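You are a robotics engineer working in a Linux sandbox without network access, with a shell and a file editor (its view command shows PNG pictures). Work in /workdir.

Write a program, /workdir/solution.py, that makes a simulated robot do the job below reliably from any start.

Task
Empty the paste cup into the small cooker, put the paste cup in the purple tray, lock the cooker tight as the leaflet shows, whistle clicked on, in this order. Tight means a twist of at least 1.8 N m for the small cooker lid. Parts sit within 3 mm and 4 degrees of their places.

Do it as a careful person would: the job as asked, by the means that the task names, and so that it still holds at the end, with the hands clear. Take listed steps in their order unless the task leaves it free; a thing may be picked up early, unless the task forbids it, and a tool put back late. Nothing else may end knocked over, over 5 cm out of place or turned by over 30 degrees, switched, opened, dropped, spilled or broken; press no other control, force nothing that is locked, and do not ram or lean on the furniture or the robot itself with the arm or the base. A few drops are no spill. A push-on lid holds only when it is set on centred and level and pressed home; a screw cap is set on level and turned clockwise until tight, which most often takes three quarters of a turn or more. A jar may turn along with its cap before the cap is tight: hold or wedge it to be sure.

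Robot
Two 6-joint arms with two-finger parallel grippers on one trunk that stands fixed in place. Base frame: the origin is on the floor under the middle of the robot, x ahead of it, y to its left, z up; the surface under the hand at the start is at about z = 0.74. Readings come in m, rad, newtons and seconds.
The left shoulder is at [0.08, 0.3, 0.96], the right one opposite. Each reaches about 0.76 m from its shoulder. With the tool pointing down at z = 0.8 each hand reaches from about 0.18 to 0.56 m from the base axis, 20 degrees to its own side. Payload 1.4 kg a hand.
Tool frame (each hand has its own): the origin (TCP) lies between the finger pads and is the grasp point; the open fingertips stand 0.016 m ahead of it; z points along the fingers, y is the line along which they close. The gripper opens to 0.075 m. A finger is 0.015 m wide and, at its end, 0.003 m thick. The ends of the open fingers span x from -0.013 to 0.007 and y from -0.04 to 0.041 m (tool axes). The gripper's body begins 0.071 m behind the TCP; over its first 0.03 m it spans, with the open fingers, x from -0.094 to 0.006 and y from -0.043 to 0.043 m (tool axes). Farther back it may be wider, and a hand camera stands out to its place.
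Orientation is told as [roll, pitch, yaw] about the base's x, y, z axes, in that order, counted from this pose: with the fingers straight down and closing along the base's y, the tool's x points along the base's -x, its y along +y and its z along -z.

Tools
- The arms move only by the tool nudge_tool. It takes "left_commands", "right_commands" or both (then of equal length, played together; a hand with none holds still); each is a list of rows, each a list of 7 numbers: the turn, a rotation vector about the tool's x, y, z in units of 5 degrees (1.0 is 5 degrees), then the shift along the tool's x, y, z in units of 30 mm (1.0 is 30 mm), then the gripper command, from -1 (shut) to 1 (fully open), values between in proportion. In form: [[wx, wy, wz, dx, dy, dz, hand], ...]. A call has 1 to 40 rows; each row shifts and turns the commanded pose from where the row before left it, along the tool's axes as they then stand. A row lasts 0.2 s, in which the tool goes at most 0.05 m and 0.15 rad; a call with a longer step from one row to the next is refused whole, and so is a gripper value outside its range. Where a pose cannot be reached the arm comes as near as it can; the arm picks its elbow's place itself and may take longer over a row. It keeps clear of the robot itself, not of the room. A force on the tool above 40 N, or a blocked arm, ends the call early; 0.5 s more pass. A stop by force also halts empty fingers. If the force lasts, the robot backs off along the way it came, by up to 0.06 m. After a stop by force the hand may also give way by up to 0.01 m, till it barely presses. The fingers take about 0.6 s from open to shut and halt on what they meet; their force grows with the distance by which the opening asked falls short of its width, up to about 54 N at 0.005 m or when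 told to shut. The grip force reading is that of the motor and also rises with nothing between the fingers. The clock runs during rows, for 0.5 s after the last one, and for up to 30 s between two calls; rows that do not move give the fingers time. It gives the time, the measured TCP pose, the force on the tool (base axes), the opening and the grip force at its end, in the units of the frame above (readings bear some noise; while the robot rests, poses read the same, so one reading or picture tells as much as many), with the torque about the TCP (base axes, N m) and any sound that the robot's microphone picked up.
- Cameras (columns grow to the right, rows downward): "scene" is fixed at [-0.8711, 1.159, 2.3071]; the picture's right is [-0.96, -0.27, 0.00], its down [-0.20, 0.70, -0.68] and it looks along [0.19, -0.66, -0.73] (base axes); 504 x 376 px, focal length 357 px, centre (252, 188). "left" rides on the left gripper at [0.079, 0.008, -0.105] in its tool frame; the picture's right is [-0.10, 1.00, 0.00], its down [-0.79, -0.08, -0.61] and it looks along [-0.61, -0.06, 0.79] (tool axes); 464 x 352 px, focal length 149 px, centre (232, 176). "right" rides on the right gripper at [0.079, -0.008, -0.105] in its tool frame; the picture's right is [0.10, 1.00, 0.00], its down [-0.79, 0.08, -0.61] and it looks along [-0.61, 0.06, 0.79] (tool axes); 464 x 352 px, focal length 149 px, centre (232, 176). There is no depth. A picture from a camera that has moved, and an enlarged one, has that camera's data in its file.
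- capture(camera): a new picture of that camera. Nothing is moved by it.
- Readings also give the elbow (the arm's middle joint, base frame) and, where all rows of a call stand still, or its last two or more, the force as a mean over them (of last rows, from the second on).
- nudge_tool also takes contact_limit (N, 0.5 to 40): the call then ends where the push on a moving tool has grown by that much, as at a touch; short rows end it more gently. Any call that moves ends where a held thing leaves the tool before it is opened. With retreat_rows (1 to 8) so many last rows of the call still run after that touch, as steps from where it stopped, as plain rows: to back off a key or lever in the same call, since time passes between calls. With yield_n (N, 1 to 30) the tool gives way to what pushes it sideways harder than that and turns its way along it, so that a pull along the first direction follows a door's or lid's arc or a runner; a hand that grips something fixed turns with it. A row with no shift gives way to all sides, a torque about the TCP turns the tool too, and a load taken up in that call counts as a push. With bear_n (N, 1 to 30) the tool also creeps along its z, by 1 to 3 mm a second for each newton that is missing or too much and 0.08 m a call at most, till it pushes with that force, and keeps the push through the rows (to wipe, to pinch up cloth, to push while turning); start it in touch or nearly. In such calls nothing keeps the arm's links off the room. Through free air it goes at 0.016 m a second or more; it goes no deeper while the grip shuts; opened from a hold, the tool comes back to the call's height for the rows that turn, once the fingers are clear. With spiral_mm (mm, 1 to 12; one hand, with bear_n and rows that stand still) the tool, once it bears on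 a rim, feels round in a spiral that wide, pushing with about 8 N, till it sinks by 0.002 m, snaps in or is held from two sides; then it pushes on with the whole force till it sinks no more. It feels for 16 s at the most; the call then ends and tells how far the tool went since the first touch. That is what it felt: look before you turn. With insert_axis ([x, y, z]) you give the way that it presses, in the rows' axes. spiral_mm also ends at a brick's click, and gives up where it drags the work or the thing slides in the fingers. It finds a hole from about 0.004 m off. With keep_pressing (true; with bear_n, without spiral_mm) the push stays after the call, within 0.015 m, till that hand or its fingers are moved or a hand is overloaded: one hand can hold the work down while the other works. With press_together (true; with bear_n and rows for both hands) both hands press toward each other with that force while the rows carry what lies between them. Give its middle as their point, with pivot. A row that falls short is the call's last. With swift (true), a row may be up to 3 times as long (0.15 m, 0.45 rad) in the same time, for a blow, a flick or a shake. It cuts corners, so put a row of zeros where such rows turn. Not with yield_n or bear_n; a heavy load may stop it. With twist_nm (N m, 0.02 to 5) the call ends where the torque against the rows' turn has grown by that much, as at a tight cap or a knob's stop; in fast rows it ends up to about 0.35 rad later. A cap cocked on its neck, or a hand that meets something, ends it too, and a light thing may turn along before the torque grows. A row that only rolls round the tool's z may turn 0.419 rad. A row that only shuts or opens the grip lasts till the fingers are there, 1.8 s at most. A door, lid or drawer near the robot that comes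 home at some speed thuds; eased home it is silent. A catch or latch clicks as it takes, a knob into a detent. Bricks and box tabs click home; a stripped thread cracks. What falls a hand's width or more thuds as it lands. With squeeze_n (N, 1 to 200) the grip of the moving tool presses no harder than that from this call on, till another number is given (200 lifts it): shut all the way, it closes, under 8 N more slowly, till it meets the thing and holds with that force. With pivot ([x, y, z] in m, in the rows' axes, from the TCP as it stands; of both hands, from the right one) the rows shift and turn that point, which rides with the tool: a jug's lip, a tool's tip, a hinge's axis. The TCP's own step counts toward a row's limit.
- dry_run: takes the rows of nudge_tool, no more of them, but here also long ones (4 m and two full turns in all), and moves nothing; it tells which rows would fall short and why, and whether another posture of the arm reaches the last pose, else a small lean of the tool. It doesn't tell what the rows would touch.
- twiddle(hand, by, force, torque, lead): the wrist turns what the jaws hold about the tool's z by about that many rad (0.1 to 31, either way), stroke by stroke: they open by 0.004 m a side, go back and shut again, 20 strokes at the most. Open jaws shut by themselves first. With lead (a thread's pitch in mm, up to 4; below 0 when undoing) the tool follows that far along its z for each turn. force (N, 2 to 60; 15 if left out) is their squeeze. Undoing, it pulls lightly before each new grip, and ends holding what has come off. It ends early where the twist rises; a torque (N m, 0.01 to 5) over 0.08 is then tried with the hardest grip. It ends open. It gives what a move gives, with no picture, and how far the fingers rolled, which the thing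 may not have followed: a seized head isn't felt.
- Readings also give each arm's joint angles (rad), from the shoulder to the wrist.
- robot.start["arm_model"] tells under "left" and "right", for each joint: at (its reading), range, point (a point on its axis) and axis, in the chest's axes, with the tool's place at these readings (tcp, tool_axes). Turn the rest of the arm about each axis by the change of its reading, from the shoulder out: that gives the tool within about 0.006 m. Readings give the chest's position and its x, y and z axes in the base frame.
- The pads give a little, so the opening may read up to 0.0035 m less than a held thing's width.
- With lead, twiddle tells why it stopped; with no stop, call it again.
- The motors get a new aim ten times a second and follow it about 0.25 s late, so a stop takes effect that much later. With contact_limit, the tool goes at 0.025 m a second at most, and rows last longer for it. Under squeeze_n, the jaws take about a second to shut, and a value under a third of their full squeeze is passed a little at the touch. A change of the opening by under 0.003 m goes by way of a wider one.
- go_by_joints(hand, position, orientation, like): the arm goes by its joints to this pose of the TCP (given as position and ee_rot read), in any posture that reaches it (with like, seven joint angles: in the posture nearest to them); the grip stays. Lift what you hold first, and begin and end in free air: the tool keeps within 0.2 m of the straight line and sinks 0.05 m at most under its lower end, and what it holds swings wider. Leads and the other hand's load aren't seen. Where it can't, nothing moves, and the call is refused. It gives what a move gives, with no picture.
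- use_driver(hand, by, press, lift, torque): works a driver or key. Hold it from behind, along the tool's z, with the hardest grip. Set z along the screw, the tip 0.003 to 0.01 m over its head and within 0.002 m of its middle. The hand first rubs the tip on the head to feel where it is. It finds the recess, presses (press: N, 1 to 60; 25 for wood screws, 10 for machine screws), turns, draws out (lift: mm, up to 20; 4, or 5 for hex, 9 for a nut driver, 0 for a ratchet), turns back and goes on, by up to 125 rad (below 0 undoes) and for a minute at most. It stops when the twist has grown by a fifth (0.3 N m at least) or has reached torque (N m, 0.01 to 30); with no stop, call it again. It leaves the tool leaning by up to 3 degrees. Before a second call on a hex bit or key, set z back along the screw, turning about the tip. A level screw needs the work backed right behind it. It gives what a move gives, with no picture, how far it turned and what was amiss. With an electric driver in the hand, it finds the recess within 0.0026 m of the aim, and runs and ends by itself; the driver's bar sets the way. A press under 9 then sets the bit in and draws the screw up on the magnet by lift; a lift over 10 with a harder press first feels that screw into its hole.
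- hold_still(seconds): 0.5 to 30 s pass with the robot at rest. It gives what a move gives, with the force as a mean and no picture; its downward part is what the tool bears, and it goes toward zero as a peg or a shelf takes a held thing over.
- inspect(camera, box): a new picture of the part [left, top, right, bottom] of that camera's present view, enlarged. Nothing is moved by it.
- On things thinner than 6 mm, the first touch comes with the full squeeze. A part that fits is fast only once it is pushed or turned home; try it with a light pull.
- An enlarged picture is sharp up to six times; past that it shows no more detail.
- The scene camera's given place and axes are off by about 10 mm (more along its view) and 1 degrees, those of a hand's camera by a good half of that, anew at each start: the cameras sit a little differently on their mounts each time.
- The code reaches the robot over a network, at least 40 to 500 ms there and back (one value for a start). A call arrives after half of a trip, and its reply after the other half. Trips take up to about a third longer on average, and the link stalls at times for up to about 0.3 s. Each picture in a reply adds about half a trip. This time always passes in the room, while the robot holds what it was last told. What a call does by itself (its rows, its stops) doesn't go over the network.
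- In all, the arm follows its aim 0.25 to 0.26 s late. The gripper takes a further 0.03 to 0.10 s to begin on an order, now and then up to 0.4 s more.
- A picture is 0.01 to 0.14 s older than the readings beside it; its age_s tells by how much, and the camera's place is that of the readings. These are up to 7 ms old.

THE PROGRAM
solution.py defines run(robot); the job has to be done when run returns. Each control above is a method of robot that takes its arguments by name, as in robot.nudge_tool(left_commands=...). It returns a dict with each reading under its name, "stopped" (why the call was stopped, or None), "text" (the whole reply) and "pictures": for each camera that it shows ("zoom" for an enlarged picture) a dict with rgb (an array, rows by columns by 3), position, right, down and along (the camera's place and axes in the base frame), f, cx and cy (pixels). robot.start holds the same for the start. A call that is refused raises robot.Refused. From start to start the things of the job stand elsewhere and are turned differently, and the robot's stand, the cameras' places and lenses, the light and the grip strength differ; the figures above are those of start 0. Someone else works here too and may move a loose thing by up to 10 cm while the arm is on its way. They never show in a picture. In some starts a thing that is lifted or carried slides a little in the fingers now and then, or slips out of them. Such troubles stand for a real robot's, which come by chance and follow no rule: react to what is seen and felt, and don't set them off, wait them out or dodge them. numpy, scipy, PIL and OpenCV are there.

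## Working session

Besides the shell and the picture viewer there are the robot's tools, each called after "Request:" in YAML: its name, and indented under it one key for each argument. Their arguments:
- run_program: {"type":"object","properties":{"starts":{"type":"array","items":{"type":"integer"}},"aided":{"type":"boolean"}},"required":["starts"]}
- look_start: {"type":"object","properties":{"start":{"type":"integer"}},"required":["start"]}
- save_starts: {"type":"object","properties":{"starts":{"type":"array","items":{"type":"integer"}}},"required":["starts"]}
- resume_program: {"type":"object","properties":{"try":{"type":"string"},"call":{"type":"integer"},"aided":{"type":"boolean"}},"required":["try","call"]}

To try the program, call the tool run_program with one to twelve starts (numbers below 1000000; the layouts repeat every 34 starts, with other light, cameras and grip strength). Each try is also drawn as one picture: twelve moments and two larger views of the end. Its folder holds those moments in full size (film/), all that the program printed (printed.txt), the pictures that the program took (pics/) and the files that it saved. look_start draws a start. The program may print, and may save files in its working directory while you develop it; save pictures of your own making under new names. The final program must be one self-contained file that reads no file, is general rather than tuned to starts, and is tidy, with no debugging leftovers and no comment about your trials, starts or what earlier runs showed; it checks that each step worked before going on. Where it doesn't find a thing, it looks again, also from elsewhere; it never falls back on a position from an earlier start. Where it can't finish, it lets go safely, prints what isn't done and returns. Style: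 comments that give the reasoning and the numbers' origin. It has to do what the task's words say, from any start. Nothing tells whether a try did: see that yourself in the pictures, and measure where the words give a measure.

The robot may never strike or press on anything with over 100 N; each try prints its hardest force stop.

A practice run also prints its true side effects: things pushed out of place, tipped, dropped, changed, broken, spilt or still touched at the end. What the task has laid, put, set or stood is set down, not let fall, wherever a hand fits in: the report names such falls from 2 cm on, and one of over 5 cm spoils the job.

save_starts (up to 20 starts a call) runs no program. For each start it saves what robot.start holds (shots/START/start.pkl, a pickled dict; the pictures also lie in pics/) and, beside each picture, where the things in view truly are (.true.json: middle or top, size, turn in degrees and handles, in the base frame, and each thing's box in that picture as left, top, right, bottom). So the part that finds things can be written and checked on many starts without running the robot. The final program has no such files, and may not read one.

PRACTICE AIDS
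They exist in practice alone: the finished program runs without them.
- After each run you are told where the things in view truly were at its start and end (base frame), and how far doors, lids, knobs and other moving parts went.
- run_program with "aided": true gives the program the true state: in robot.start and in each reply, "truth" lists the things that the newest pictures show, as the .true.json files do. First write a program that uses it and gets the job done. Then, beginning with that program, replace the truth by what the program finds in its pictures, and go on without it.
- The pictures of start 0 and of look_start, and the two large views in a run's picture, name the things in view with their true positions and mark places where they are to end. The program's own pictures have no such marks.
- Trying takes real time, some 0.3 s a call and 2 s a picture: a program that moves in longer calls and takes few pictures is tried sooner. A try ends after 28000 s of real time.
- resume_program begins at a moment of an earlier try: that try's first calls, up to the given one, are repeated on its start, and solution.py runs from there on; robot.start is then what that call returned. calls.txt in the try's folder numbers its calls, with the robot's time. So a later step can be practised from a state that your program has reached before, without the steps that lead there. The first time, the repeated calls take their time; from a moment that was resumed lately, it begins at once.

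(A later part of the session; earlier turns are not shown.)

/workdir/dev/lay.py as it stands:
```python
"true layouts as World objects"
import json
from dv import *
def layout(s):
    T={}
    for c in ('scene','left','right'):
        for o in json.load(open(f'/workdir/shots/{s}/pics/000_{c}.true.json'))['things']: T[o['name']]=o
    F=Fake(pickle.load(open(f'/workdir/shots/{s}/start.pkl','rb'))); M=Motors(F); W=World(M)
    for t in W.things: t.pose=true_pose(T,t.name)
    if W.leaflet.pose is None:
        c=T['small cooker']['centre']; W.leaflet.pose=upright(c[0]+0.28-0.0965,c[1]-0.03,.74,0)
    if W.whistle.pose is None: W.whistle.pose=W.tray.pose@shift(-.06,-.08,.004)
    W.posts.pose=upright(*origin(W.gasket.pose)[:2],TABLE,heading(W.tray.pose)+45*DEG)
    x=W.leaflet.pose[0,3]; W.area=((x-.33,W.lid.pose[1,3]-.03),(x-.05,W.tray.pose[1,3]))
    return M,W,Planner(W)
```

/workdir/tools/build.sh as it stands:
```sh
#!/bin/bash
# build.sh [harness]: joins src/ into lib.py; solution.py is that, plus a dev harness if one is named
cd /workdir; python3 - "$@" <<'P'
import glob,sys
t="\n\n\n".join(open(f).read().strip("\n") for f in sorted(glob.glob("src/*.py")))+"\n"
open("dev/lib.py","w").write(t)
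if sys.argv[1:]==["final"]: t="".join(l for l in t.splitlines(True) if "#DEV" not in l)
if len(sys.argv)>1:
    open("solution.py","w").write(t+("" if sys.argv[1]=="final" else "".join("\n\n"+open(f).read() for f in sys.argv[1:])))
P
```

```bash
cd /workdir && cat src/60_hands.py
```

```text
# ------------------------------------------------------------ looking, handling

# Places of the left hand (x, y, z, tilt) from which its camera looks over the table; the right one's are mirrored.
LOOKOUTS = [(0.33, 0.3, 1.08, 20), (0.35, 0.1, 1.05, 18), (0.44, 0.42, 1.0, 12), (0.42, 0.2, 1.02, 12),
            (0.5, 0.15, 0.99, 32), (0.5, 0.45, 0.99, 32), (0.28, 0.45, 1.04, 5), (0.28, 0.1, 1.04, 5)]
HOVER = 0.012  # a thing is lined up this far above its first touch; the hand's height scatters by up to 6 mm
BEYOND = 0.004  # and it is lowered this much too far, so that it surely touches


def lookout(arm, x, y, z, tilt):
    return arm.solve(hand(x, y * arm.side, z, 0, tilt * DEG))


def gauge(tool, ahead, aside, up):
    """Turns a miss into multiples of what is allowed (mm): level along the hand, along its jaws, and upward."""
    jaws = tool[:3, 1]
    return np.array([np.cross(jaws, [0, 0, 1]) / ahead, jaws / aside, [0, 0, 1 / up]]) * 1000


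class Hands:
    """Looks, grasps and set-downs, each checked before the next begins."""

    def __init__(self, robot):
        self.motors = Motors(robot)
        self.world = World(self.motors)
        self.plan = Planner(self.world)
        self.arms = self.motors.arms
        self.fall = None  # the point of the table over which a thing has left the hand

    def travel(self, arm, *postures):
        """Go to the first of some postures to which the way is direct, or failing that, to which there is any."""
        for detours, q in [(False, q) for q in postures] + [(True, q) for q in postures[:2]]:
            if abs(q - arm.q).max() < 1.5 * DEG:
                return
            path = self.plan.route(arm, q, detours)
            if path is not None:
                return self.motors.follow({arm: path}, 0.65 if self.world.held(arm) else 1.0)
        raise NoWay("no free way was found")

    def straight(self, arm, tool, pace=0.3):
        self.motors.follow({arm: self.plan.line(arm, tool)}, pace)

    def rise(self, arm, height, pace=0.3):
        """Lift the hand straight up, as far toward a height as the arm can."""
        tools = shift(z=np.linspace(height, 0, 9)) @ arm.tool()
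        self.straight(arm, tools[np.argmax(arm.slack(arm.solve(tools)) > min(DEG, arm.slack(arm.q) - 1e-6))], pace)

    def park(self, arm):
        try:
            self.travel(arm, self.plan.aside(arm))
        except NoWay:  # the arms may be crossed
            for each in (self.plan.other(arm), arm):
                self.travel(each, self.plan.aside(each))

    def make_way(self, arm, *postures):
        """Park the other arm if it is near this one's way through some postures."""
        other = self.plan.other(arm)
        way = np.vstack([np.linspace(a, b, 6)[1:] for a, b in zip((arm.q, *postures), postures)])
        if gap_between(self.plan.bulk(arm, way), self.plan.bulk(other, other.q)).min() < 0.06:
            self.park(other)

    def settle(self, arm, point, goal, allowed):
        """Bring a point of the tool to a place; `allowed` is a gauge for the miss.

        Friction leaves each joint about 0.25 degrees off. The wrist has the shortest lever, so it does
        the fine work, and the shoulder moves only for what the wrist cannot do.
        """
        for _ in range(4):
            miss = allowed @ (goal - place(arm.tool(), point[None])[0])
            if abs(miss).max() < 1:
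                return
            slopes = allowed @ arm.jacobian(arm.q, point)
            for joints in ([3, 4], [1, 3, 4]):
                change = np.zeros(6)
                change[joints] = np.linalg.lstsq(slopes[:, joints], miss, rcond=None)[0]
                if abs(miss - slopes @ change).max() < 0.8:
                    break
            self.motors.adjust(arm, np.clip(change, -2 * DEG, 2 * DEG) * (abs(change) > 0.1 * DEG))

    def see(self, arm, *things):
        """Measure things in one enlarged picture; gives those that were found."""
        picture = self.world.shoot(arm, self.world.frame(arm, things))
        return [thing for thing in things if self.world.find(picture, thing)]

    def scan(self, arm):
        """Measure all the loose things that a camera shows; gives those that were found."""
        world, picture = self.world, self.world.shoot(arm)
        if world.leaflet.pose is None:
            world.detect(picture, world.leaflet)
        return [thing for thing in sorted(world.things, key=lambda thing: thing.parent is not None)
                if thing.edges and not thing.hidden and not thing.holder() and world.find(picture, thing)]

    def overlook(self, points, distance):
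        """Bring the nearest empty hand's camera to look down on some points, and give that arm."""
        free = [arm for arm in self.arms if not self.world.held(arm)]
        arm = min(free, key=lambda arm: length(arm.base - points.mean(0)))
        views = self.plan.viewpoints(arm, points, distance, 15 * DEG)
        self.make_way(arm, arm.q, *views[:1])
        self.travel(arm, *views)
        return arm

    def vantages(self):
        """Bring a camera to one place after another, first over and around where a thing fell; yields its arm."""
        offsets = [] if self.fall is None else [np.zeros(3), *ring(0.1, 0, 3) @ turn(2, self.world.random.uniform(0, 2))[:3, :3]]
        for offset in offsets:
            with contextlib.suppress(Trouble):
                yield self.overlook(self.fall + offset + ring(0.1, 0, 8), 0.27)
        for spot, arm in itertools.product(LOOKOUTS, self.arms[::-1]):
            if not self.world.held(arm):
                with contextlib.suppress(Trouble):
                    self.make_way(arm, lookout(arm, *spot))
                    self.travel(arm, lookout(arm, *spot))
                    yield arm

    def search(self, things):
        """Look over the table from one place after another until all the things have been seen."""
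        wanted = {thing for thing in things if not (thing.holder() or thing.hidden or thing.parent is self.world.lid)}
        for arm in self.vantages() if wanted else ():
            wanted -= set(self.scan(arm))
            if not wanted:
                self.fall = None
                break
        if wanted:
            raise Trouble("not found: " + ", ".join(sorted(thing.name for thing in wanted)))

    def look_at(self, thing):
        """Measure a thing from close above, and give the arm that looked."""
        arm = self.overlook(place(thing.world(), thing.skin), 0.2 + 0.6 * thing.size)
        seen = thing in self.scan(arm)
        if thing.side and thing.parent is None:  # it takes an enlarged picture to tell how it stands or lies
            seen |= self.world.detect(self.world.shoot(arm, self.world.frame(arm, [thing])), thing)
        if not seen:
            raise Trouble("the %s is not where it was" % thing.name)
        return arm

    def gripped(self, arm, thing):
        """The jaws show a thing's width to within the give of the pads, a sixth of it or 2.5 mm."""
        width = self.plan.holds[thing].width
        return abs(arm.width - width) < max(0.0025, width / 6)

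    def check_grip(self, arm, thing):
        if not self.gripped(arm, thing):
            raise Trouble("the %s is not in the hand" % thing.name)

    def unmoved(self, thing, before):
        step = difference(before, thing.world())
        return length(step[3:]) < 0.02 and length(step[:3]) < 10 * DEG

    def grasp_pose(self, thing, tool):
        """A grasp in the base frame, raised if the fingertips would dig into the table or clamp the pot's rim."""
        pose = thing.world() @ tool
        floor = origin(self.world.pot.world())[2] + POT_TOP + 0.001 if thing.parent is self.world.pot else self.world.floor(pose)
        half = self.plan.holds[thing].opening / 2
        tips = place(pose, np.array(list(itertools.product((0.0056, -0.0044), (-half, half), [0.016]))))
        return shift(z=max(0, floor - tips[:, 2].min())) @ pose

    def pick(self, arm, thing, tool):
        """Grasp a thing with the tool at a pose in its frame, and lift it. Does nothing if it has been moved."""
        world, hold, before = self.world, self.plan.holds[thing], thing.world()
        high = arm.solve(shift(z=np.array([0.11, 0.09, 0.075, RISE[-1]])) @ before @ tool)
        high = high[np.argmax(np.r_[arm.slack(high[:-1]) > SLACK, True])]
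        self.make_way(arm, high, arm.solve(before @ tool))
        arm.opening = hold.opening
        self.travel(arm, high)
        # From high up the thing shows whole; the second look, close by, leaves little way to err on.
        for height in (place(before, thing.skin)[:, 2].max() - origin(before @ tool)[2] + 0.03, 0):
            if thing not in (self.scan(arm) if height else self.see(arm, thing)):
                raise Trouble("the %s is not where it was" % thing.name)
            if not self.unmoved(thing, before):
                return self.rise(arm, 0.04 * (not height))
            thing.handled = thing.handled or not height
            self.straight(arm, shift(z=height) @ self.grasp_pose(thing, tool))
        pose = self.grasp_pose(thing, tool)
        self.settle(arm, np.zeros(3), origin(pose), gauge(pose, *hold.allowed))
        self.motors.jaws(arm, 0.0)
        self.check_grip(arm, thing)
        # Shutting centres the thing between the pads; otherwise it stays as it stood.
        grip = invert(arm.tool()) @ thing.world()
        grip = shift(y=-(grip @ tool)[1, 3]) @ grip
        world.put(thing, arm.tool() @ grip, slip(1.8, 1, firm=0.6), arm)
        self.bear(thing)
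        world.loosen((arm, "joints"), 0.2 * abs(arm.sag(arm.q)))  # the links bend a little too, which no motor reads
        self.rise(arm, RISE[-1], 0.25)
        self.check_grip(arm, thing)
        if thing is not world.lid:  # a hand sees its lid at too flat an angle
            self.see(arm, thing)

    def watch(self, arm, points, postures):
        """Go to the first of some postures, and post the other hand to see some points meanwhile. Gives that arm."""
        self.make_way(arm, *postures)
        self.travel(arm, postures[0])
        other = self.plan.other(arm)
        views = self.plan.viewpoints(other, points, 0.27, 42 * DEG, np.vstack(self.plan.bulk(arm, postures)))
        if views:
            self.travel(other, *views)
        return other

    def aim(self, arm, thing, goal):
        """The best of a goal's poses for a thing as it is now held, relative to the goal's support."""
        yaws = turn(2, self.plan.holds[thing].yaws)
        score, tools = self.plan.access(arm, thing, goal, (yaws @ invert(thing.pose))[None])
        if not np.isfinite(score).any():
            return None
        best = score[:, 0].argmax()
        return goal.poses[best] @ tools[best, 0] @ thing.pose

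    def carry(self, thing, make_goal):
        """Carry a held thing high over its goal and make sure that this is still there. Gives goal, seat and watcher."""
        arm = thing.holder()
        for _ in range(3):
            goal = make_goal()
            seat = self.aim(arm, thing, goal)
            if seat is None:
                raise Trouble("the %s cannot be brought to its place as it is held" % thing.name)
            before = goal.frame() @ seat
            points = place(before, thing.skin)
            if goal.support:
                points = np.vstack([points, place(goal.frame(), goal.support.skin)])
            postures = arm.solve(shift(z=np.array([RISE[-1] - 0.01, 0])) @ before @ invert(thing.pose))
            watcher = self.watch(arm, points, postures)
            if goal.support not in [None, *self.scan(watcher)] and goal.support not in self.scan(arm):
                raise Trouble("the %s is not where it was" % goal.support.name)
            after = goal.frame() @ seat
            free = goal.entry is not None or self.plan.room_at(thing, after[None]) > 0.005
            if free and length(origin(after - before)) < 0.02:
                return goal, seat, watcher
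        raise Trouble("the place for the %s keeps changing" % thing.name)

    def lower(self, thing, goal, seat, watcher):
        """Line a held thing up over its seat by sight, and lower it until it touches."""
        arm, exact, before = thing.holder(), goal.entry is not None, goal.frame() @ seat
        eyes = [watcher] if thing is self.world.lid else [watcher, arm]
        for looks in range(5 if exact else 1):
            self.check_grip(arm, thing)
            if looks:
                seen = {each for eye in eyes for each in self.see(eye, goal.support, thing)}
                if thing not in seen or length(origin(goal.frame() @ seat - before)) > 0.02:
                    raise Trouble("the %s could not be lined up" % thing.name)
            else:
                self.see(eyes[-1], thing)
            # The thing hovers on the arc along which the shoulder will lower it.
            point = origin(thing.pose)
            q = arm.solve(shift(z=goal.entry or 0.0) @ goal.frame() @ seat @ invert(thing.pose))
            arc = arm.jacobian(q, point)[:, 1]
            hover = arm.tool(q + SHOULDER * HOVER / arc[2])
            # It may miss that arc by 0.8 mm, a step of the sticky wrist, and be 7 mm off along it.
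            allowed = np.array([[1, 0, -arc[0] / arc[2]], [0, 1, -arc[1] / arc[2]], [0, 0, 0.12]]) / 0.0008
            miss = abs(allowed @ origin(hover @ thing.pose - thing.world())).max()
            askew = length(difference(arm.tool(), hover)[:3]) > 2 * DEG
            if looks and miss < 1.15 + 0.15 * looks and not askew:
                break
            if miss > 6 or askew or not looks:
                self.straight(arm, hover, 0.25)
            if exact:
                self.settle(arm, point, origin(hover @ thing.pose), allowed)
        self.motors.sink(arm, point, origin(thing.world() - goal.frame() @ seat)[2] + BEYOND)

    def bear(self, thing):
        """Take up a held thing's weight with the next move."""
        thing.holder().force, thing.holder().point = thing.weight * UP, place(thing.pose, thing.centre)[0]

    def press(self, thing, force):
        """Hand a held thing's weight over to its seat and press it down with some force more."""
        self.motors.exert(thing.holder(), -force * UP, origin(thing.pose))

    def release(self, thing, support=None, opening=None):
        """Let go of a thing that stands, and draw the hand away upward."""
        world, arm, pose = self.world, thing.holder(), thing.world()
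        if support is None and lean(pose) > 45 * DEG:
            world.put(thing, shift(z=world.floor(pose) - place(pose, thing.skin)[:, 2].min()) @ pose, spread(5, 8, 5, 2))
        elif support is None:
            world.put(thing, upright(*origin(pose)[:2], world.floor(pose), heading(pose)), spread(0.3, 3, 4, 0.5))
        elif thing is world.lid:
            world.couple(pose, heading(invert(support.world()) @ pose))
        else:
            world.put(thing, pose, spread(2, 2, 2, 2), support)
        arm.force = np.zeros(3)
        self.motors.jaws(arm, opening or self.plan.holds[thing].opening)
        self.rise(arm, 0.08, 0.4)

    def set_down(self, thing, make_goal):
        """Set a held thing down on the table or in the tray."""
        self.lower(thing, *self.carry(thing, make_goal))
        self.press(thing, 0.3)
        self.release(thing)

    def free_hands(self, keep=None):
        for thing in self.world.things:
            if thing.holder() and thing is not keep:
                self.set_down(thing, lambda: self.plan.free_places(thing))

    def fetch(self, thing, make_goal):
        """Get a thing into a hand that can bring it to a goal, setting it down for a new grasp if need be."""
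        self.free_hands(keep=thing)
        for _ in range(5):
            if thing.holder():
                if self.aim(thing.holder(), thing, make_goal()) is not None:
                    return
                stopover = self.plan.stopover(thing, make_goal())
                self.set_down(thing, lambda: stopover)
                self.look_at(thing)
            score, arm, tool = self.plan.transfer(thing, make_goal())
            if not np.isfinite(score):
                score, arm, tool = self.plan.transfer(thing, self.plan.stopover(thing, make_goal()))
            if not np.isfinite(score):
                raise Trouble("no grasp leads on with the %s" % thing.name)
            self.pick(arm, thing, tool)
        raise Trouble("the %s could not be fetched" % thing.name)

    def recover(self, needed, again):
        """After a trouble: note what is still held, draw both hands back, and look for the things needed next.

        If there is trouble `again` in the same step, the grasp may be to blame, so what is held is put down.
        """
        for arm in self.arms:
            thing = self.world.held(arm)
            if thing and self.gripped(arm, thing):
                self.bear(thing)
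            else:
                if thing:  # there is no telling how far it has rolled
                    self.fall = np.r_[origin(thing.world())[:2], TABLE]
                    thing.pose = thing.parent = thing = None
                arm.force = np.zeros(3)
                if arm.opening == 0 and arm.width > 0.002:
                    self.motors.jaws(arm, min(arm.width + 0.02, OPEN))
            if self.plan.clearance(arm, arm.q, arm.width, thing, thing and thing.pose) < TRANSIT:
                self.rise(arm, 0.06)
        for arm in sorted(self.arms, key=lambda arm: self.world.held(arm) is not None):
            self.park(arm)
        self.search(needed)
        if again:
            self.free_hands()
        for thing in needed:
            if thing.handled and thing.parent is None:
                self.look_at(thing)
```

```bash
cd /workdir && cat src/70_job.py; cat dev/h_trace.py dev/rec.py
```

```text
# ----------------------------------------------------------------------- job

class Job(Hands):
    """The steps in the order of the task and of the leaflet. Each may be called again after a trouble."""

    def survey(self):
        world = self.world
        things = [thing for thing in world.things if thing.edges]
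        if world.tray.pose is None:
            for arm in self.arms:
                any(world.calibrate(arm) for _ in range(2))
            self.motors.follow({arm: np.linspace(arm.q, lookout(arm, *LOOKOUTS[0]), 20) for arm in self.arms})
        self.search(things)
        posts = upright(*origin(world.gasket.world())[:2], TABLE, heading(world.tray.world()) + 45 * DEG)
        world.put(world.posts, posts, np.zeros(6), world.tray)
        feet = np.vstack([place(thing.world(), thing.skin[(thing.skin[:, 2] == 0) & (
            (length(thing.skin) < 0.1) | (thing is world.tray))]) for thing in things])[:, :2]
        world.area = feet.min(0) + 0.02, feet.max(0) - 0.02

    def aim_cup(self):
        """Hold the cup over the pot, tipped by 30 degrees, well short of running. Gives the poses for the whole pour."""
        cup, pot = self.world.cup, self.world.pot
        arm = cup.holder()
        score, poses = self.plan.pour(arm, cup.pose)
        if not np.isfinite(score):
            self.free_hands()
            raise Trouble("the cup cannot be tipped over the pot as it is held")
        before, path = pot.world(), arm.solve(pot.world() @ poses @ invert(cup.pose))
        watcher = self.watch(arm, place(before, pot.skin), path[[0, 3, 7, -1]])
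        self.motors.follow({arm: path[:4]}, 0.5)
        self.see(arm, cup)
        if not self.gripped(arm, cup) or pot not in self.scan(watcher) or not self.unmoved(pot, before):
            self.motors.follow({arm: path[3::-1]}, 0.5)
            self.check_grip(arm, cup)
            raise Trouble("the pot is not where it was")
        return poses

    def empty_cup(self):
        cup, pot = self.world.cup, self.world.pot
        cup.full = True
        for _ in range(3):
            if not cup.holder():
                if lean(cup.world()) > 45 * DEG:
                    raise Trouble("the cup has fallen over with the paste in it")
                score, arm, tool = self.plan.transfer(cup, self.plan.tray_places(), pour=True)
                if not np.isfinite(score):
                    raise Trouble("no grasp of the cup allows pouring")
                self.pick(arm, cup, tool)
        if not cup.holder():
            raise Trouble("the cup keeps moving")
        arm, poses = cup.holder(), self.aim_cup()
        path = arm.solve(pot.world() @ poses @ invert(cup.pose))
        self.motors.follow({arm: path[4:]}, 0.28)
        # The paste is thick: it gets time, and a light shake for what clings.
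        self.motors.send({arm: [arm.command]}, rest=20)
        self.motors.follow({arm: path[[-2, -1, -2, -1]]}, 0.8)
        self.motors.send({arm: [arm.command]}, rest=15)
        cup.full, cup.weight = False, 0.6
        self.bear(cup)
        cup.spots = [(STEEL, points, weight) for _, points, weight in cup.spots]
        self.motors.follow({arm: path[::-1]}, 0.6)
        self.see(arm, cup)

    def stow_cup(self):
        world, cup = self.world, self.world.cup
        self.fetch(cup, self.plan.tray_places)
        self.set_down(cup, self.plan.tray_places)
        arm = self.look_at(cup)
        if world.floor(cup.world()) == TABLE or lean(cup.world()) > 10 * DEG:
            raise Trouble("the cup does not stand in the tray")
        # From above, paste colours the whole inside of the cup; a drop on the lip hardly counts.
        inside = [(YELLOW, np.vstack([ring(radius, 0.072, 12) for radius in (0.007, 0.014, 0.02)]), 1)]
        if world.shoot(arm, world.frame(arm, [cup])).spot_score(invert(arm.camera()) @ cup.world(), inside) > 0.15:
            raise Trouble("there is still paste in the cup", redo=self.empty_cup)

    def seated(self, thing, support, height, play):
        """Whether a thing sits level, within its play of a support's axis, and at most 4 mm too high."""
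        pose = invert(support.world()) @ thing.world()
        return length(origin(pose)[:2]) < play and abs(pose[2, 3] - height) < 0.004 and lean(pose) < 3 * DEG

    def seat_gasket(self):
        gasket, pot = self.world.gasket, self.world.pot
        # The outer finger comes to rest on the rim or just inside it, with the gasket in its recess or at the top of it.
        goal = Goal(pot, shift(z=POT_TOP)[None], entry=0.0)
        self.fetch(gasket, lambda: goal)
        arm, (_, seat, watcher) = gasket.holder(), self.carry(gasket, lambda: goal)
        self.lower(gasket, goal, seat, watcher)
        if not self.seated(gasket, pot, POT_TOP - 0.0005, 0.0025):
            raise Trouble("the gasket has strayed on the way down")
        self.release(gasket, pot, opening=0.013)  # any wider, and that finger would shove the pot
        pot.spots[0] = (GLOSS, *pot.spots[0][1:])  # the rim now looks black as well as grey
        seen = self.see(watcher, gasket, pot) + self.see(arm, gasket, pot)
        if gasket not in seen or not self.seated(gasket, pot, GASKET_SEAT, 0.003):
            raise Trouble("the gasket does not lie in its seat")

    def set_lid(self):
        gasket, lid, pot = self.world.gasket, self.world.lid, self.world.pot
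        if pot.parent is lid:
            return
        goal = Goal(pot, upright(0, 0, LID_SEAT, LOCK_TURN)[None], entry=0.008)
        self.fetch(lid, lambda: goal)
        gasket.hidden = pot.hidden = False
        arm, (_, seat, watcher) = lid.holder(), self.carry(lid, lambda: goal)
        if not self.seated(gasket, pot, GASKET_SEAT, 0.004):
            raise Trouble("the gasket has left its seat", redo=self.seat_gasket)
        gasket.hidden = True
        self.lower(lid, goal, seat, watcher)
        self.press(lid, 3.0)
        # A lid that has missed rests on the rim, 9 mm higher.
        if lid not in self.see(watcher, lid, pot) or not self.seated(lid, pot, LID_SEAT, 0.005):
            raise Trouble("the lid has not dropped into its seat")
        # The first 10 degrees take little twist and bring the lugs under the rim; then it must not be lifted again.
        arc = pot.world() @ turn(2, np.linspace(0, -10, 11) * DEG) @ invert(pot.world())
        try:
            self.motors.follow({arm: arm.solve(arc @ arm.tool())}, 0.15, touch=True)
        finally:
            self.release(lid, pot)
        self.see(watcher, lid, pot)

    def lock_angle(self):
        return -heading(self.world.pot.pose)

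    def squeeze(self, roles, poses):
        """Push the lid's handle on in short steps until it stands. Gives the handles' angles and the twist felt."""
        pot, radius = self.world.pot.world(), roles[0][2]
        angles, push, twist, stops = np.array([0, self.lock_angle()]), 0.4, 0.0, 0
        while push < 1.6 * TWIST and stops < 3:
            # Both hands push along one line, so that the cooker does not slide.
            across, goal = (pot @ turn(2, angles.mean()))[:3, 1], angles[1] - LOCK_STEP
            for arm, way, *_ in roles:
                arm.force, arm.point = way * push / radius * across, PUSH_POINT
            try:
                self.motors.follow({arm: self.plan.line(arm, tool) for arm, tool in poses(0, goal).items()}, 0.15, True)
            except Trouble:  # the robot may take a stiff spot for a blocked arm
                stops += 1
            x, y, z = np.transpose([place(invert(pot) @ arm.tool(), PUSH_POINT[None])[0] for arm, *_ in roles])
            before, now = angles, np.arctan2(y + [0.014, -0.014], x)
            if now[1] - now[0] < -8 * DEG or abs(z - [PUSH_HEIGHT[1], PUSH_HEIGHT[-1]]).max() > 0.013:
                break  # a hand has slipped off, or there is no stop
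            # Friction makes the hand that holds read low, so the smaller reading is a lower bound.
            felt = min(abs(arm.wrench[2] + np.cross(origin(arm.tool() - pot), arm.wrench[3:])[2]) for arm in self.arms)
            angles, twist = now, max(twist, felt)
            headway = np.diff(before - now)[0] / LOCK_STEP
            if felt > TWIST and headway < 0.4:
                break
            push += 0.05 + 0.35 * np.clip(1 - headway, 0, 1)
        for arm in self.arms:
            arm.force = np.zeros(3)
        return angles, twist

    def tighten(self):
        """One hand's shut fingers stop the pot's handle while the other's push the lid's handle onto it."""
        world, plan, lid, pot = self.world, self.plan, self.world.lid, self.world.pot
        roles = plan.pushers(pot.world())
        if roles is None:
            raise Trouble("the handles are out of reach")

        def poses(pot_angle, lid_angle):
            return {arm: plan.push_poses(pot.world(), way, pot_angle if way > 0 else lid_angle, *pose)
                    for arm, way, *pose in roles}

        for arm, *_ in roles:
            q = arm.solve(shift(z=0.05) @ poses(-8 * DEG, self.lock_angle() + 8 * DEG)[arm])
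            if arm is roles[0][0]:
                self.make_way(arm, q)
            arm.opening = 0.0
            self.travel(arm, q)
        beside = poses(-5 * DEG, self.lock_angle() + 5 * DEG)
        self.motors.follow({arm: plan.line(arm, tool) for arm, tool in beside.items()}, 0.3)
        for arm, tool in beside.items():
            if length(origin(arm.tool() - tool)) > 0.015:
                raise Trouble("something is in the way beside the handles")
            self.settle(arm, PUSH_POINT, place(tool, PUSH_POINT[None])[0], gauge(tool, 6, 4, 2))
        touching = poses(0, self.lock_angle())
        self.motors.follow({arm: plan.line(arm, tool) for arm, tool in touching.items()}, 0.15, touch=True)
        angles, twist = self.squeeze(roles, poses)
        apart = poses(angles[0] - 6 * DEG, angles[1] + 6 * DEG)
        world.couple(pot.world() @ turn(2, angles[1]), max(angles[1] - angles[0], 0))
        self.motors.send({arm: np.linspace(arm.command, arm.aim(arm.solve(tool)), 8) for arm, tool in apart.items()})
        for arm in self.arms:
            self.rise(arm, 0.07, 0.4)
        self.look_at(lid)
        if self.lock_angle() < 6 * DEG and twist < 1.0:
            world.put(pot, pot.world(), spread(0.2, 3, 3, 0.3))
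            pot.hidden = True
            raise Trouble("the lid turns freely", redo=self.set_lid)
        if self.lock_angle() > 6 * DEG or twist < TWIST:
            raise Trouble("the lid is not tight")

    def press_whistle(self):
        """Press the whistle onto the pin, at one spot after another until it is heard to snap."""
        whistle, lid = self.world.whistle, self.world.lid
        # At first it is only lowered half way onto the pin, so that it presses little if it misses.
        goal = Goal(lid, shift(z=PIN_TOP - 0.005)[None], entry=0.005)
        self.fetch(whistle, lambda: goal)
        _, seat, watcher = self.carry(whistle, lambda: goal)
        self.motors.heard = ""
        # It finds the pin from 2.8 mm off. The hand's camera tells distances worst, so these are tried first.
        aside = (seat @ invert(whistle.pose))[:3, 1]
        for offset in ((0, 0), (4, 0), (-4, 0), (2, 3), (-2, -3), (2, -3), (-2, 3), (8, 0), (-8, 0)):
            way = np.dot(offset, [np.cross(aside, UP), aside]) / 1000
            self.lower(whistle, goal, shift(*way[:2]) @ seat, watcher)
            for force in (1, 3, 5, 8):
                self.press(whistle, force)
                if "snap" in self.motors.heard:
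                    self.press(whistle, 0)
                    return self.release(whistle, lid)
            self.bear(whistle)
            self.rise(whistle.holder(), 0.012)
        raise Trouble("the whistle has not clicked on")

    def click_whistle(self):
        whistle, lid = self.world.whistle, self.world.lid
        if whistle.parent is not lid:
            self.press_whistle()
        self.world.put(whistle, lid.world() @ shift(z=WHISTLE_SEAT), spread(1, 0, 1, 2), lid)
        self.look_at(whistle)

    def withdraw(self):
        with contextlib.suppress(Trouble):
            self.free_hands()
        for arm in self.arms:
            self.park(arm)
            thing = self.world.held(arm)
            if thing:  # no proper place was found for it, so it is lowered to the table where it is parked
                self.rise(arm, TABLE - place(thing.world(), thing.skin)[:, 2].min())
                self.release(thing)

    def work(self, steps):
        """Carry out steps of (method, things needed, words) in order. Gives the words for those not done."""
        methods, index, fresh = [step[0] for step in steps], 0, True
        troubles = dict.fromkeys(methods, 0)
        while index < len(steps) and max(troubles.values()) < 6:
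            method, needed, _ = steps[index]
            try:
                if not fresh:
                    self.recover(needed, again=troubles[method] % 3 == 2)
                method()
                index, fresh = index + 1, True
            except Trouble as trouble:
                print("Trouble: %s." % trouble)
                troubles[method] += 1
                index, fresh = methods.index(trouble.redo or method), False
        return [words for _, _, words in steps[index:]]


def run(robot):
    job = Job(robot)
    tray, pot, lid, cup, gasket, whistle, *_ = job.world.things
    undone = job.work([
        (job.survey, [], "find the things"),
        (job.empty_cup, [cup, pot], "empty the paste cup into the cooker"),
        (job.stow_cup, [cup, tray], "put the cup in the tray"),
        (job.seat_gasket, [gasket, pot], "lay the gasket in the rim"),
        (job.set_lid, [lid, pot], "set the lid on"),
        (job.tighten, [lid], "turn the lid tight"),
        (job.click_whistle, [whistle, lid], "click the whistle on")])
    undone += job.work([(job.withdraw, [], "clear the hands")])
    print("Not done: %s." % "; ".join(undone) if undone else "All steps are done.")
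# ---- dev: trace
import traceback, json as _json
NAMES={'tray':'purple tray','lid':'small cooker lid','pot':'small cooker','cup':'paste cup','gasket':'gasket','whistle':'red-topped whistle','leaflet':'leaflet'}
def true_pose(truth,name):
    o=truth.get(NAMES.get(name))
    if o is None or name=='leaflet': return None
    a=o['yaw']*DEG; off={'pot':0.054,'lid':0.0625}.get(name,0); x,y=o['centre'][0]-off*np.cos(a),o['centre'][1]-off*np.sin(a)
    return upright(x,y,o['foot_top_z'][0],a if name in('pot','lid','tray') else 0)
def fm(v,k=1e3,n=1): return '('+','.join(('%.'+str(n)+'f')%(x*k) for x in np.ravel(v))+')'
def nm(a): return a.name if hasattr(a,'name') else ('goal:'+nm(a.support) if isinstance(a,Goal) else ('%.3g'%a if isinstance(a,float) else (a if isinstance(a,str) else '')))
R=None; J=None; DEPTH=[0]; PICS=True
def stamp(): return '%3d %5.1f '%(R.n,R.last['time_s'])+' '*DEPTH[0]
def traced(cls,name,after=None,pre=True):
    f=getattr(cls,name)
    def g(self,*a,**k):
        if pre: say(stamp()+name,*[nm(x) for x in a])
        DEPTH[0]+=1
        try: r=f(self,*a,**k)
        except Trouble as t:
            if not getattr(t,'said',0): t.said=1; say(stamp()+'TROUBLE',t)
            raise
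        finally: DEPTH[0]-=1
        if after:
            o=after(self,r,*a,**k)
            if o: say(stamp()+o)
        return r
    setattr(cls,name,g)
def dots(im,px,col,s,r=1.0):
    for u,v in px:
        if abs(u)<3000 and abs(v)<3000: cv2.circle(im,(int(round((u*s-.5)*16)),int(round((v*s-.5)*16))),int(r*16),col,-1,cv2.LINE_AA,4)
def a_find(W,ok,pic,t):
    if not PICS: return ('+' if ok else 'MISS')+' %s %s'%(pic.arm.name[0],t.name)+('' if t.pose is None else ' s%.2f'%W.visible(pic,t,t.world())[1]) if not ok and t.pose is not None and W.visible(pic,t,t.world())[1]>.1 else None
    e=R.log[-1]
    if 'im' not in e.keys():
        im=cv2.resize(e['cam']['rgb'],None,fx=2,fy=2,interpolation=cv2.INTER_CUBIC); m=cv2.resize(pic.free,None,fx=2,fy=2,interpolation=cv2.INTER_NEAREST)
        im[cv2.morphologyEx(m,cv2.MORPH_GRADIENT,np.ones((2,2)))>0]=(0,255,255); 
        for x in R.log: x.pop('im',None)
        e['im']=im
    share=0
    if t.pose is not None:
        rows,share=W.visible(pic,t,t.world())
        if len(rows): dots(e['im'],pic.project(invert(pic.arm.camera())@t.world(),rows[:,:3])[0],(0,255,0) if ok else (255,0,0),2)
    cv2.imwrite('v%03d.jpg'%e['n'],e['im'][...,::-1],[1,88])
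    if not ok and share<.3 and e['box'] is None: return
    T=true_pose(R.truth,t.name) if NAMES[t.name] in R.fresh else None; o=''
    if t.pose is not None:
        P=t.world(); o=' at'+fm(origin(P),1,4)+('y%.1f'%(heading(P)/DEG) if t.turns else '')+' l%.1f'%(lean(P)/DEG)
        tr=R.truth.get(NAMES[t.name],{})
        if T is not None and tr.get('tilt',0)>3: o+=' tilt%d mid'%tr['tilt']+fm(place(P,(t.skin.min(0)+t.skin.max(0))[None]/2)[0]-tr['centre'])
        elif T is not None: o+=' err'+fm(origin(P)-origin(T))+('y%.1f'%(((heading(P)-heading(T))/DEG+90)%180-90) if t.turns else '')
    n=getattr(W,'note',None); W.note=None
    return '%s %s %s s%.1f%s %s'%('+' if ok else 'MISS',pic.arm.name[0],t.name,share,o,'' if n is None else ' '.join('%.2f/%.2f'%x for x in n[0])+' !%d'%n[1])
def a_settle(H,r,arm,point,goal,allowed): return 'settled '+fm(allowed@(place(arm.tool(),point[None])[0]-goal),1)
def a_straight(H,r,arm,tool,*a,**k): return 'straight %s to%s miss%s rot%s'%(arm.name[0],fm(origin(tool),1,3),fm(origin(arm.tool())-origin(tool)),fm(difference(tool,arm.tool())[:3],1/DEG))
def a_travel(H,r,arm,*qs): return 'travel %s %s t%d miss%s'%(arm.name[0],fm(origin(arm.tool()),1,3),np.arccos(-arm.tool()[2,2])/DEG,fm(min((arm.q-q for q in qs),key=length),1/DEG))
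def rel(arm):
    W=J.world; t=W.held(arm)
    if t is None: return ''
    b=W.lid if t is W.whistle else W.pot; P=t.world(); d=origin(P)-origin(b.world())
    return ' %s rel%s l%.1f'%(t.name,fm(d),lean(P)/DEG)+(' y%.1f'%(heading(invert(b.world())@P)/DEG) if t.turns else '') if length(d[:2])<.03 else ' z%.4f'%P[2,3]
traced(World,'detect',lambda W,ok,pic,t:'detect %s %s '%(t.name,ok)+' '.join('%.2f,%.2f,%d'%x for x in getattr(W,'scores',[]) if isinstance(x,tuple))[:100]+(' l%.0f'%(lean(t.world())/DEG) if ok else '') if t.handled else None,False)
traced(World,'find',a_find,False); traced(Hands,'settle',a_settle,False); traced(Hands,'straight',a_straight,False); traced(Hands,'travel',a_travel,False)
traced(Motors,'adjust',lambda M,r,arm,c:'adjust'+fm(c,1/DEG,2)+rel(arm),False)
traced(Motors,'jaws',lambda M,r,arm,o:'jaws %s %.0f -> %.1f'%(arm.name[0],o*1e3,arm.width*1e3)+rel(arm),False)
traced(Motors,'exert',lambda M,r,arm,l,p:'lean %.1f%s F%s %s'%(l[2],rel(arm),fm(arm.wrench[3:],1),M.heard),False)
traced(Motors,'sink',lambda M,r,arm,p,d:'sink %.1f%s F%s lead%s %s'%(d*1e3,rel(arm),fm(arm.wrench[3:],1),fm(arm.lead(),1/DEG),M.heard),False)
def a_follow(M,r,paths,*a,**k):
    if all(length(a.force[:2])>0 for a in M.arms):
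        P=J.world.pot.world(); return 'push %.1fN '%length(M.arms[0].force)+' '.join('%s tip%s tw%.2f F%s'%(a.name[0],fm(place(invert(P)@a.tool(),PUSH_POINT[None]),1e3,0),a.wrench[2]+np.cross(origin(a.tool())-origin(P),a.wrench[3:])[2],fm(a.wrench[3:],1,0)) for a in M.arms)
traced(Motors,'follow',a_follow,False)
traced(Job,'squeeze',lambda J,r,*a:'SQUEEZED %s twist %.2f'%(fm(r[0],1/DEG),r[1]),False)
def a_seated(H,r,t,s,h,play):
    P=invert(s.world())@t.world(); return 'SEATED %s %s %s up %.1f tilt %.1f yaw %.1f'%(r,t.name,fm(origin(P)[:2]),(P[2,3]-h)*1e3,lean(P)/DEG,heading(P)/DEG)
traced(Job,'seated',a_seated,False)
for n in 'search look_at pick carry lower release set_down recover'.split(): traced(Hands,n)
for n in 'survey empty_cup stow_cup seat_gasket set_lid tighten click_whistle'.split(): traced(Job,n)
_init=Job.__init__
def _job(self,robot):
    global J; J=self; _init(self,robot)
Job.__init__=_job
#CUT
# state is saved at each step's start; RESUME = (run dir, call) goes on from there
RESUME=None
ARM=('q','foot','play','reading','offset','mount','command','lag','bias','force','point','opening','width','travel','wrench')
def dump(step):
    W=J.world; pickle.dump(dict(step=step,start=R.start0,arms=[{k:getattr(a,k) for k in ARM} for a in J.arms],cov=W.cov,area=W.area,truth=R.truth,
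        things=[(t.pose,getattr(t.parent,'name',None),t.hidden,t.weight,t.spots,t.handled,t.full) for t in W.things]),open('state%03d.pkl'%R.n,'wb'))
_work=Job.work
def work(self,steps):
    global RESUME
    if RESUME:
        S=RESUME; RESUME=None; W=self.world; W.cov,W.area=S['cov'],S['area']; by={x.name:x for x in (*W.things,*self.arms)}
        for a,d in zip(self.arms,S['arms']): a.__dict__.update(d)
        for t,(t.pose,p,t.hidden,t.weight,t.spots,t.handled,t.full) in zip(W.things,S['things']): t.parent=by.get(p)
        steps=steps[[s[0].__name__ for s in steps].index(S['step']):]
    return _work(self,steps)
Job.work=work
LIMIT=3; _recover=Hands.recover
def recover(self,needed,again):
    global LIMIT; LIMIT-=1
    if LIMIT<0: raise SystemExit('too many troubles')
    for a in self.arms:
        t=self.world.held(a)
        if t and not self.gripped(a,t): say(stamp()+'LOST',t.name,fm(origin(t.world()),1,3))
    return _recover(self,needed,again)
Hands.recover=recover
def saving(name):
    f=getattr(Job,name)
    def g(self): dump(name); return f(self)
    g.__name__=name; setattr(Job,name,g)
for n in 'survey empty_cup stow_cup seat_gasket set_lid tighten click_whistle'.split(): saving(n)
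_run=run
def run(robot):
    global R,RESUME; R=Rec(robot); t0=_time.time(); R.start0=robot.start
    if RESUME:
        R.n=RESUME[1]; RESUME=pickle.load(open('/workdir/runs/%s/state%03d.pkl'%RESUME,'rb')); R.start=R.start0=RESUME['start']; R.truth=RESUME['truth']; R.last=R.start
    try: _run(R)
    except SystemExit: say('ABORTED')
    except BaseException: say(traceback.format_exc()); raise
    finally:
        for x in R.log: x.pop('im',None)
        R.save(); say('real %.0f s, %d calls, %d pictures'%(_time.time()-t0,R.n,len(R.log)),{k:round(v) for k,v in R.t.items()},'cpu %.0f'%_time.process_time())
# ---- dev harness
import pickle, time as _time
np.set_printoptions(precision=4, suppress=True, linewidth=200)
def say(*a):
    with open('say.txt', 'a') as f: print(*a, file=f)
class Rec:
    def __init__(s, robot):
        s.robot = robot; s.start = robot.start; s.Refused = robot.Refused; s.n = 0; s.t = {}; s.log = []; s.moves = []; s.last = robot.start; s.truth = {o['name']: o for o in robot.start.get('truth', [])}; s.fresh = []
    def __getattr__(s, k):
        def f(**kw):
            s.n += 1; t0 = _time.time(); r = getattr(s.robot, k)(**kw); s.t[k] = s.t.get(k, 0) + _time.time() - t0
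            for l in r['text'].splitlines():
                if r.get('stopped') or any(w in l for w in ('short', 'reach', 'heard', 'clear')): say('    TEXT', l[:200]) if ':' not in l[:30] or any(w in l for w in ('short', 'reach', 'heard', 'clear', 'stop')) else 0
            if 'left_position' in r: s.last = r; s.moves.append((s.n, {a: b for a, b in r.items() if a not in ('pictures', 'text', 'truth')}))
            if r.get('truth'): s.truth.update({o['name']: o for o in r['truth']}); s.fresh = [o['name'] for o in r['truth']]
            if k in ('capture', 'inspect'):
                s.log.append(dict(n=s.n, h=kw['camera'], box=kw.get('box'), cam=list(r['pictures'].values())[0], r={a: b for a, b in s.last.items() if a not in ('pictures', 'text', 'truth')}, truth=dict(s.truth), fresh=s.fresh))
            return r
        return f
    def save(s): pickle.dump(dict(start={k: v for k, v in s.start.items() if k != 'pictures'}, log=s.log, moves=s.moves), open('log.pkl', 'wb'))
```

```bash
cd /workdir && tools/build.sh dev/rec.py dev/h_trace.py && export OMP_NUM_THREADS=1 && (timeout 500 python3 dev/mock.py 0 1 3 9 22 > tmp/a.txt 2>&1 & timeout 500 python3 dev/mock.py -xwhistle 2 5 > tmp/b.txt 2>&1; timeout 300 python3 dev/mock.py -xcup 4 >> tmp/b.txt 2>&1; wait; cat tmp/a.txt tmp/b.txt | cut -c1-250)
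```

```text
0 t342 c121 p41 C31 g0.6 l2.0/26.2 w2.5  | OK 
1 t445 c166 p55 C31 C53 g1.0 L99 l2.6/25.2 w2.3  | OK 
3 t523 c189 p64 C31 C52 g0.9 L101 l1.8/26.5 W154 w2.1  | OK 
9 t465 c163 p54 C31 G54 g1.1 l1.9/26.1 W131 w1.7  | OK 
22 t479 c159 p51 C31 G54 g1.8 L94 l2.8/26.4 w1.7 {118: -11, 120: 0} | OK 
2 t415 c153 p55 C30 g1.8 l2.1/26.2 fell(0.51,-0.29,-87) w@64 w1.1  | the arm was stopped: left the tool. OK 
5 t483 c168 p64 C31 g0.7 l2.8/25.2 fell(0.55,-0.03,-89)  | the arm was stopped: left the tool. no free way was found. no grasp leads on with the whistle. no free way was found. no free way was found. no free way was found. Not done: click the whistle
4 t459 c160 p55 fell(0.33,0.34,11) c@130 C_46 C68 g0.4 l1.3/26.9 w1.4  | the arm was stopped: left the tool. OK 
```

```bash
cd /workdir && cat dev/mock.py; cat tools/log.sh tools/around.sh; ls runs | tail -20
```

```text
"kinematic mock: python3 dev/mock.py [-v] [-d] starts"
import sys; sys.path[:0]=['/workdir/dev']
from lay import *
import traceback, io, contextlib
DROP=next((a[2:] for a in sys.argv if a[:2]=='-x'),None)
low=lambda t:place(t.world(),t.skin)[:,2].min() if lean(t.world())>.7 else origin(t.world())[2]
BLANK=np.zeros((352,464,3),np.uint8)
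WHISTLE_SEAT=.037
class Mock:
    class Refused(Exception): pass
    def __init__(s,n,disturb):
        s.M,s.W,s.P=layout(n%34); s.start=s.M.robot.start; s.t=0; s.n=0; s.pics=0; s.rng=np.random.default_rng(n); s.cpu=time.process_time(); s.notes=[]; s.T={t.name:t for t in s.W.things}
        for a in s.M.arms: a.cmd=a.tool(); a.frozen=False
        s.victim=s.T[s.rng.choice(['cup','pot','gasket','lid','whistle'])] if disturb else None; s.drop=s.T[DROP] if DROP else None; s.fall=s.rng.integers(1,25); s.snapped=False; s.poured=False; s.worst={}
    def support(s,t):
        W=s.W; p=t.world(); rel=lambda b: length((origin(p)-origin(b.world()))[:2])
        if t is W.gasket and rel(W.pot)<0.02: return W.pot,TABLE+POT_TOP
        if t is W.lid and rel(W.pot)<0.02: return W.pot,TABLE+LID_SEAT+0.009*(rel(W.pot)>0.0045)
        if t is W.whistle and rel(W.lid)<0.01: return W.lid,origin(W.lid.world())[2]+WHISTLE_SEAT+0.0095*(rel(W.lid)>0.004)
        return None,W.floor(p)
    def disturb(s,a):
        v=s.victim
        if v is None or v.parent is not None or s.t<12 or length(origin(a.tool())-origin(v.world()))>0.2: return
        for _ in range(200):
            d=s.rng.uniform(-.1,.1,2); p=shift(*d)@v.pose@turn(2,s.rng.uniform(-.3,.3))
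            if .04<length(d)<.1 and s.P.room_at(v,p[None])[0]>0.01 and s.W.floor(p)==s.W.floor(v.pose) and p[0,3]<s.W.area[1][0]+0.02:
                v.pose=p; s.notes.append('moved %s t%.0f'%(v.name,s.t)); break
        s.victim=None
    def nudge_tool(s,**kw):
        if s.n>260: raise TimeoutError
        W=s.W; text=''; stopped=None; rows={a:kw[a.name+'_commands'] for a in s.M.arms if a.name+'_commands' in kw}; n=len(next(iter(rows.values()))); assert 1<=n<=40
        for i in range(n):
            for a,r in rows.items():
                r=np.array(r[i]); assert length(r[:3])*5*DEG<=.15 and length(r[3:6])*.03<=.05 and abs(r[6])<=1
                a.cmd=a.cmd@small_move(np.r_[r[:3]*5*DEG,r[3:6]*.03]); c=a.solve(a.cmd); held=W.held(a)
                if a.slack(c)<-.01*DEG: s.notes.append('limit %s call %d'%(a.name,s.n+1))
                a.force,a.point=(held.weight*UP,place(held.pose,held.centre)[0]) if held else (np.zeros(3),np.zeros(3))
                lead=c-a.sag(a.q)-a.q; q=np.where(abs(lead)>LAG*1.2,c-a.sag(a.q)-np.sign(lead)*LAG*s.rng.uniform(.8,1.2,6),a.q); old=a.q; a.q=q; a.frozen=False
                if held and held is s.drop and (s.poured or held is not W.cup) and low(held)>TABLE+.04 and (held is not W.cup or lean(held.world())<.1):
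                    s.fall-=1
                    if s.fall<0:
                        for _ in range(500):
                            p=upright(*(origin(held.world())[:2]+s.rng.normal(size=2)*.06),TABLE,s.rng.uniform(0,7)); p[2,3]=W.floor(p); p=p@shift(-.02,0,.014 if held is W.whistle else .0247)@turn(1,np.pi/2)
                            if s.P.room_at(held,p[None])[0]>0.002 and gap(W.tray,W.tray.world(),balls(place(p,held.skin),0.))>0: break
                        held.pose,held.parent=p,None; s.notes.append('fell(%.2f,%.2f,%d)'%(*origin(p)[:2],np.arctan2(p[1,2],p[0,2])/DEG)); s.drop=held=None; stopped='left the tool'
                if held:
                    down=getattr(a,'down',None)
                    if down and low(held)<down[0]+.001:
                        ang=heading(a.cmd@invert(down[2])); b=shift(*origin(a.tool(down[1])@held.pose))
                        a.q=a.solve(b@turn(2,ang*(abs(ang)>3*DEG))@invert(b)@a.tool(down[1]))
                    else:
                        sup,z=s.support(held); a.down=None
                        if z>low(held) and origin(a.tool()-a.tool(old))[2]<0:
                            a.q=a.q+SHOULDER*(z-low(held))/a.jacobian(a.q,origin(held.pose))[2,1]; a.down=(z,a.q,a.cmd)
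                            pass
                    if held is W.whistle and length(origin(held.world()-W.lid.world())[:2])<.004 and origin(held.world()-W.lid.world())[2]<.041 and not s.snapped: s.snapped=True; text+='heard: snap'
                    if held is W.cup and lean(held.world())>100*DEG: s.poured=True
                a.lastc=c
                if a.width<.001 and W.lid.parent is W.pot:
                    tip=place(invert(W.pot.world())@a.tool(),PUSH_POINT[None])[0]
                    was=place(invert(W.pot.world())@a.tool(old),PUSH_POINT[None])[0]
                    if was[0]>.1 and (was[2]<.095 and tip[1]>-.014 and was[1]<0 or .1<was[2]<.13 and tip[1]<.014 and was[1]>0): a.q=old; a.frozen=True; tip=was
                    if .1<tip[2]<.13 and tip[1]>0 and tip[0]>.1: W.lid.pose=upright(0,0,LID_SEAT,min(heading(W.lid.pose),max(0,np.arctan2(tip[1]-.014,tip[0])-.1*a.frozen)))
                o=(r[6]+1)/2*OPEN
                if held and o>s.P.holds[held].width+.003:
                    sup,z=s.support(held); p=held.world(); off=low(held)-z
                    if off>.003: s.notes.append('%s fell %.0f'%(held.name,off*1e3))
                    p=shift(z=-off)@p if lean(p)>.7 else upright(*origin(p)[:2],z-.003*(held is W.gasket and sup is W.pot),heading(p)); held.parent=sup; held.pose=p if sup is None else invert(sup.world())@p
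                    if sup: s.notes.append('%s%.1f'%(held.name[0],length(held.pose[:2,3])*1e3)+('/%.1f'%(heading(held.pose)/DEG) if held.turns else ''))
                    else: s.notes.append(held.name[0].upper()+'_'*int(lean(p)>.7)+'%d'%s.n)
                    held=None; a.down=False
                if not held and o==0 and a.width>.002:
                    for t,h in s.P.holds.items():
                        if length(origin(t.world()@h.tools)-origin(a.tool())).min()<.011 and not t.holder(): t.pose=invert(a.tool())@t.world(); t.parent=a; held=t; z=invert(t.pose); k=np.degrees(np.arctan2(-z[2,0],-z[2,2])); s.notes+=['%s@%d'%(t.name[0],k)]*int(bool(t.side) and not 20<k<60)
                a.width=s.P.holds[held].width if held else o
                s.disturb(a)
                if i%2==0:
                    oth=s.P.other(a); tch=[t for t in W.things if t.name not in('tray','leaflet','posts')]
                    near=[t for t in tch if length(origin(t.world())-origin(a.tool()))<t.size+.03]
                    room=s.P.clearance(a,a.q,a.width,held,None,touch=near,others=s.P.bulk(oth,oth.q))
                    if room<0 and not (a.width<.001 and oth.width<.001 and room>-.012): s.worst[s.n+1]=min(room,s.worst.get(s.n+1,0))
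            if stopped:
                for a in rows: a.cmd=a.tool()
                break
        s.t+=.2*n+.8; s.n+=1; r={'stopped':stopped,'text':text,'time_s':s.time()}
        for a in s.M.arms:
            T=a.tool(); k=a.name+'_'
            r.update({k+'position':origin(T),k+'ee_rot':Rotation.from_matrix((T@DOWN)[:3,:3]).as_euler('xyz'),k+'width':a.width,k+'wrist_torque':[0,0,2.5*a.frozen],k+'contact_force':[0,0,0]})
        return r
    def time(s): return s.t+time.process_time()-s.cpu
    def capture(s,camera,box=None):
        s.n+=1; s.pics+=1; s.t+=.8; L=s.start['pictures'][camera]; k=1 if box is None else 464/(box[2]-box[0]); b=box or [0,0]
        return {'text':'','pictures':{camera:dict(rgb=BLANK,f=L['f']*k,cx=(L['cx']-b[0])*k,cy=(L['cy']-b[1])*k)}}
    inspect=capture
def adopt(W,pic,t):
    T=MOCK.T[t.name]; p=T.world()@shift(*MOCK.rng.normal(size=3)*[.0003,.0003,0])
    if not t.turns and t.pose is not None and lean(invert(p)@t.world())<.5: p=p@turn(2,heading(invert(p)@t.world()))
    elif t.side and lean(p)>.7: p=p@turn(2,np.arctan2(-p[2,1],-p[2,0]))
    if t.pose is None: t.parent=None
    t.pose=np.eye(4); t.pose=invert(t.world())@p; return True
def track(W,pic,t,slack):
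    T=MOCK.T[t.name].world(); rows,share=W.visible(pic,t,t.world())
    return share>.2 and len(rows)>=14 and lean(invert(T)@t.world())<.5 and length(origin(T)-origin(t.world()))<.004+3*max([x[3] for x in slack],default=-1) and adopt(W,pic,t)
def detect(W,pic,t):
    T=MOCK.T[t.name].world(); eye=origin(pic.arm.camera())
    if not t.edges: return adopt(W,pic,t)
    rows,share=W.visible(pic,t,T); t.fallen|=bool(lean(T)>1)
    return length(origin(T)-eye)<1.6*(eye[2]-TABLE) and share>.55 and (not t.turns or (rows[:,0]>.095).sum()>14) and adopt(W,pic,t)
def squeeze(J,roles,poses):
    MOCK.W.lid.pose=upright(0,0,LID_SEAT,0); J.motors.follow({a:J.plan.line(a,t) for a,t in poses(0,0).items()},.15,touch=True); MOCK.t+=25; return np.zeros(2),2.7
Job.squeeze=squeeze; World.track=track; World.detect=detect; World.calibrate=lambda W,a:True
V='-v' in sys.argv
if V:
    G=dict(vars(lib)); src=open('/workdir/dev/h_trace.py').read().split('#CUT')[0]
    lib.PUSH_FORCE=0
    class RR: truth={}; fresh=[]; n=property(lambda s:MOCK.n); last=property(lambda s:{'time_s':MOCK.time()})
    G.update(say=print); exec(src,G); G['R']=RR(); G['PICS']=False
if __name__=='__main__':
  for n in [int(a) for a in sys.argv[1:] if a[0]!='-'] or range(34):
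    MOCK=Mock(n,'-d' in sys.argv); out=io.StringIO()
    try:
        with contextlib.redirect_stdout(sys.stdout if V else out): lib.run(MOCK)
    except Exception: print(traceback.format_exc()[-900:])
    print(n,'t%.0f c%d p%d'%(MOCK.time(),MOCK.n,MOCK.pics),' '.join(dict.fromkeys(MOCK.notes)),dict(list({k:round(v*1e3) for k,v in MOCK.worst.items()}.items())[:5]) or '','|',out.getvalue().replace('\n',' ').replace('Trouble: ','').replace('All steps are done.','OK')[:420],flush=True)
#!/bin/bash
# log.sh DIR [from [to]]: the trace without routine sightings of other things
d=$(ls -d /workdir/runs/*_start$1 | tail -1); [ -d "/workdir/runs/$1" ] && d=/workdir/runs/$1
awk -v a=${2:-0} -v b=${3:-9999} '{n=$1+0; if ($1 ~ /^[0-9]+$/) cur=n} cur>=a && cur<=b' $d/say.txt | grep -v -E "travel . \(0.(29|30).,-?0.4[78].,1.0|\+ . tray|search $" | sed -E 's/ +/ /g' | cut -c1-170
#!/bin/bash
# around.sh RUN before after filter: the trace around each trouble
d=/workdir/runs/$1
for n in $(grep TROUBLE $d/say.txt | awk '{print $1}' | uniq | sed -n "${5:-1,9}p"); do echo "--- $1 @$n"; /workdir/tools/log.sh $1 $((n-$2)) $((n+$3)) 2>/dev/null | grep -v -E "${4:-XXXX}|joints allow|TEXT stopped" | cut -c1-150; done
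028_start0
028_start3
028_start5
028_start6
029_start0
029_start1
029_start14
029_start22
029_start3
029_start5
029_start6
029_start9
030_start0
030_start1
030_start14
030_start22
030_start3
030_start5
030_start6
030_start9
```

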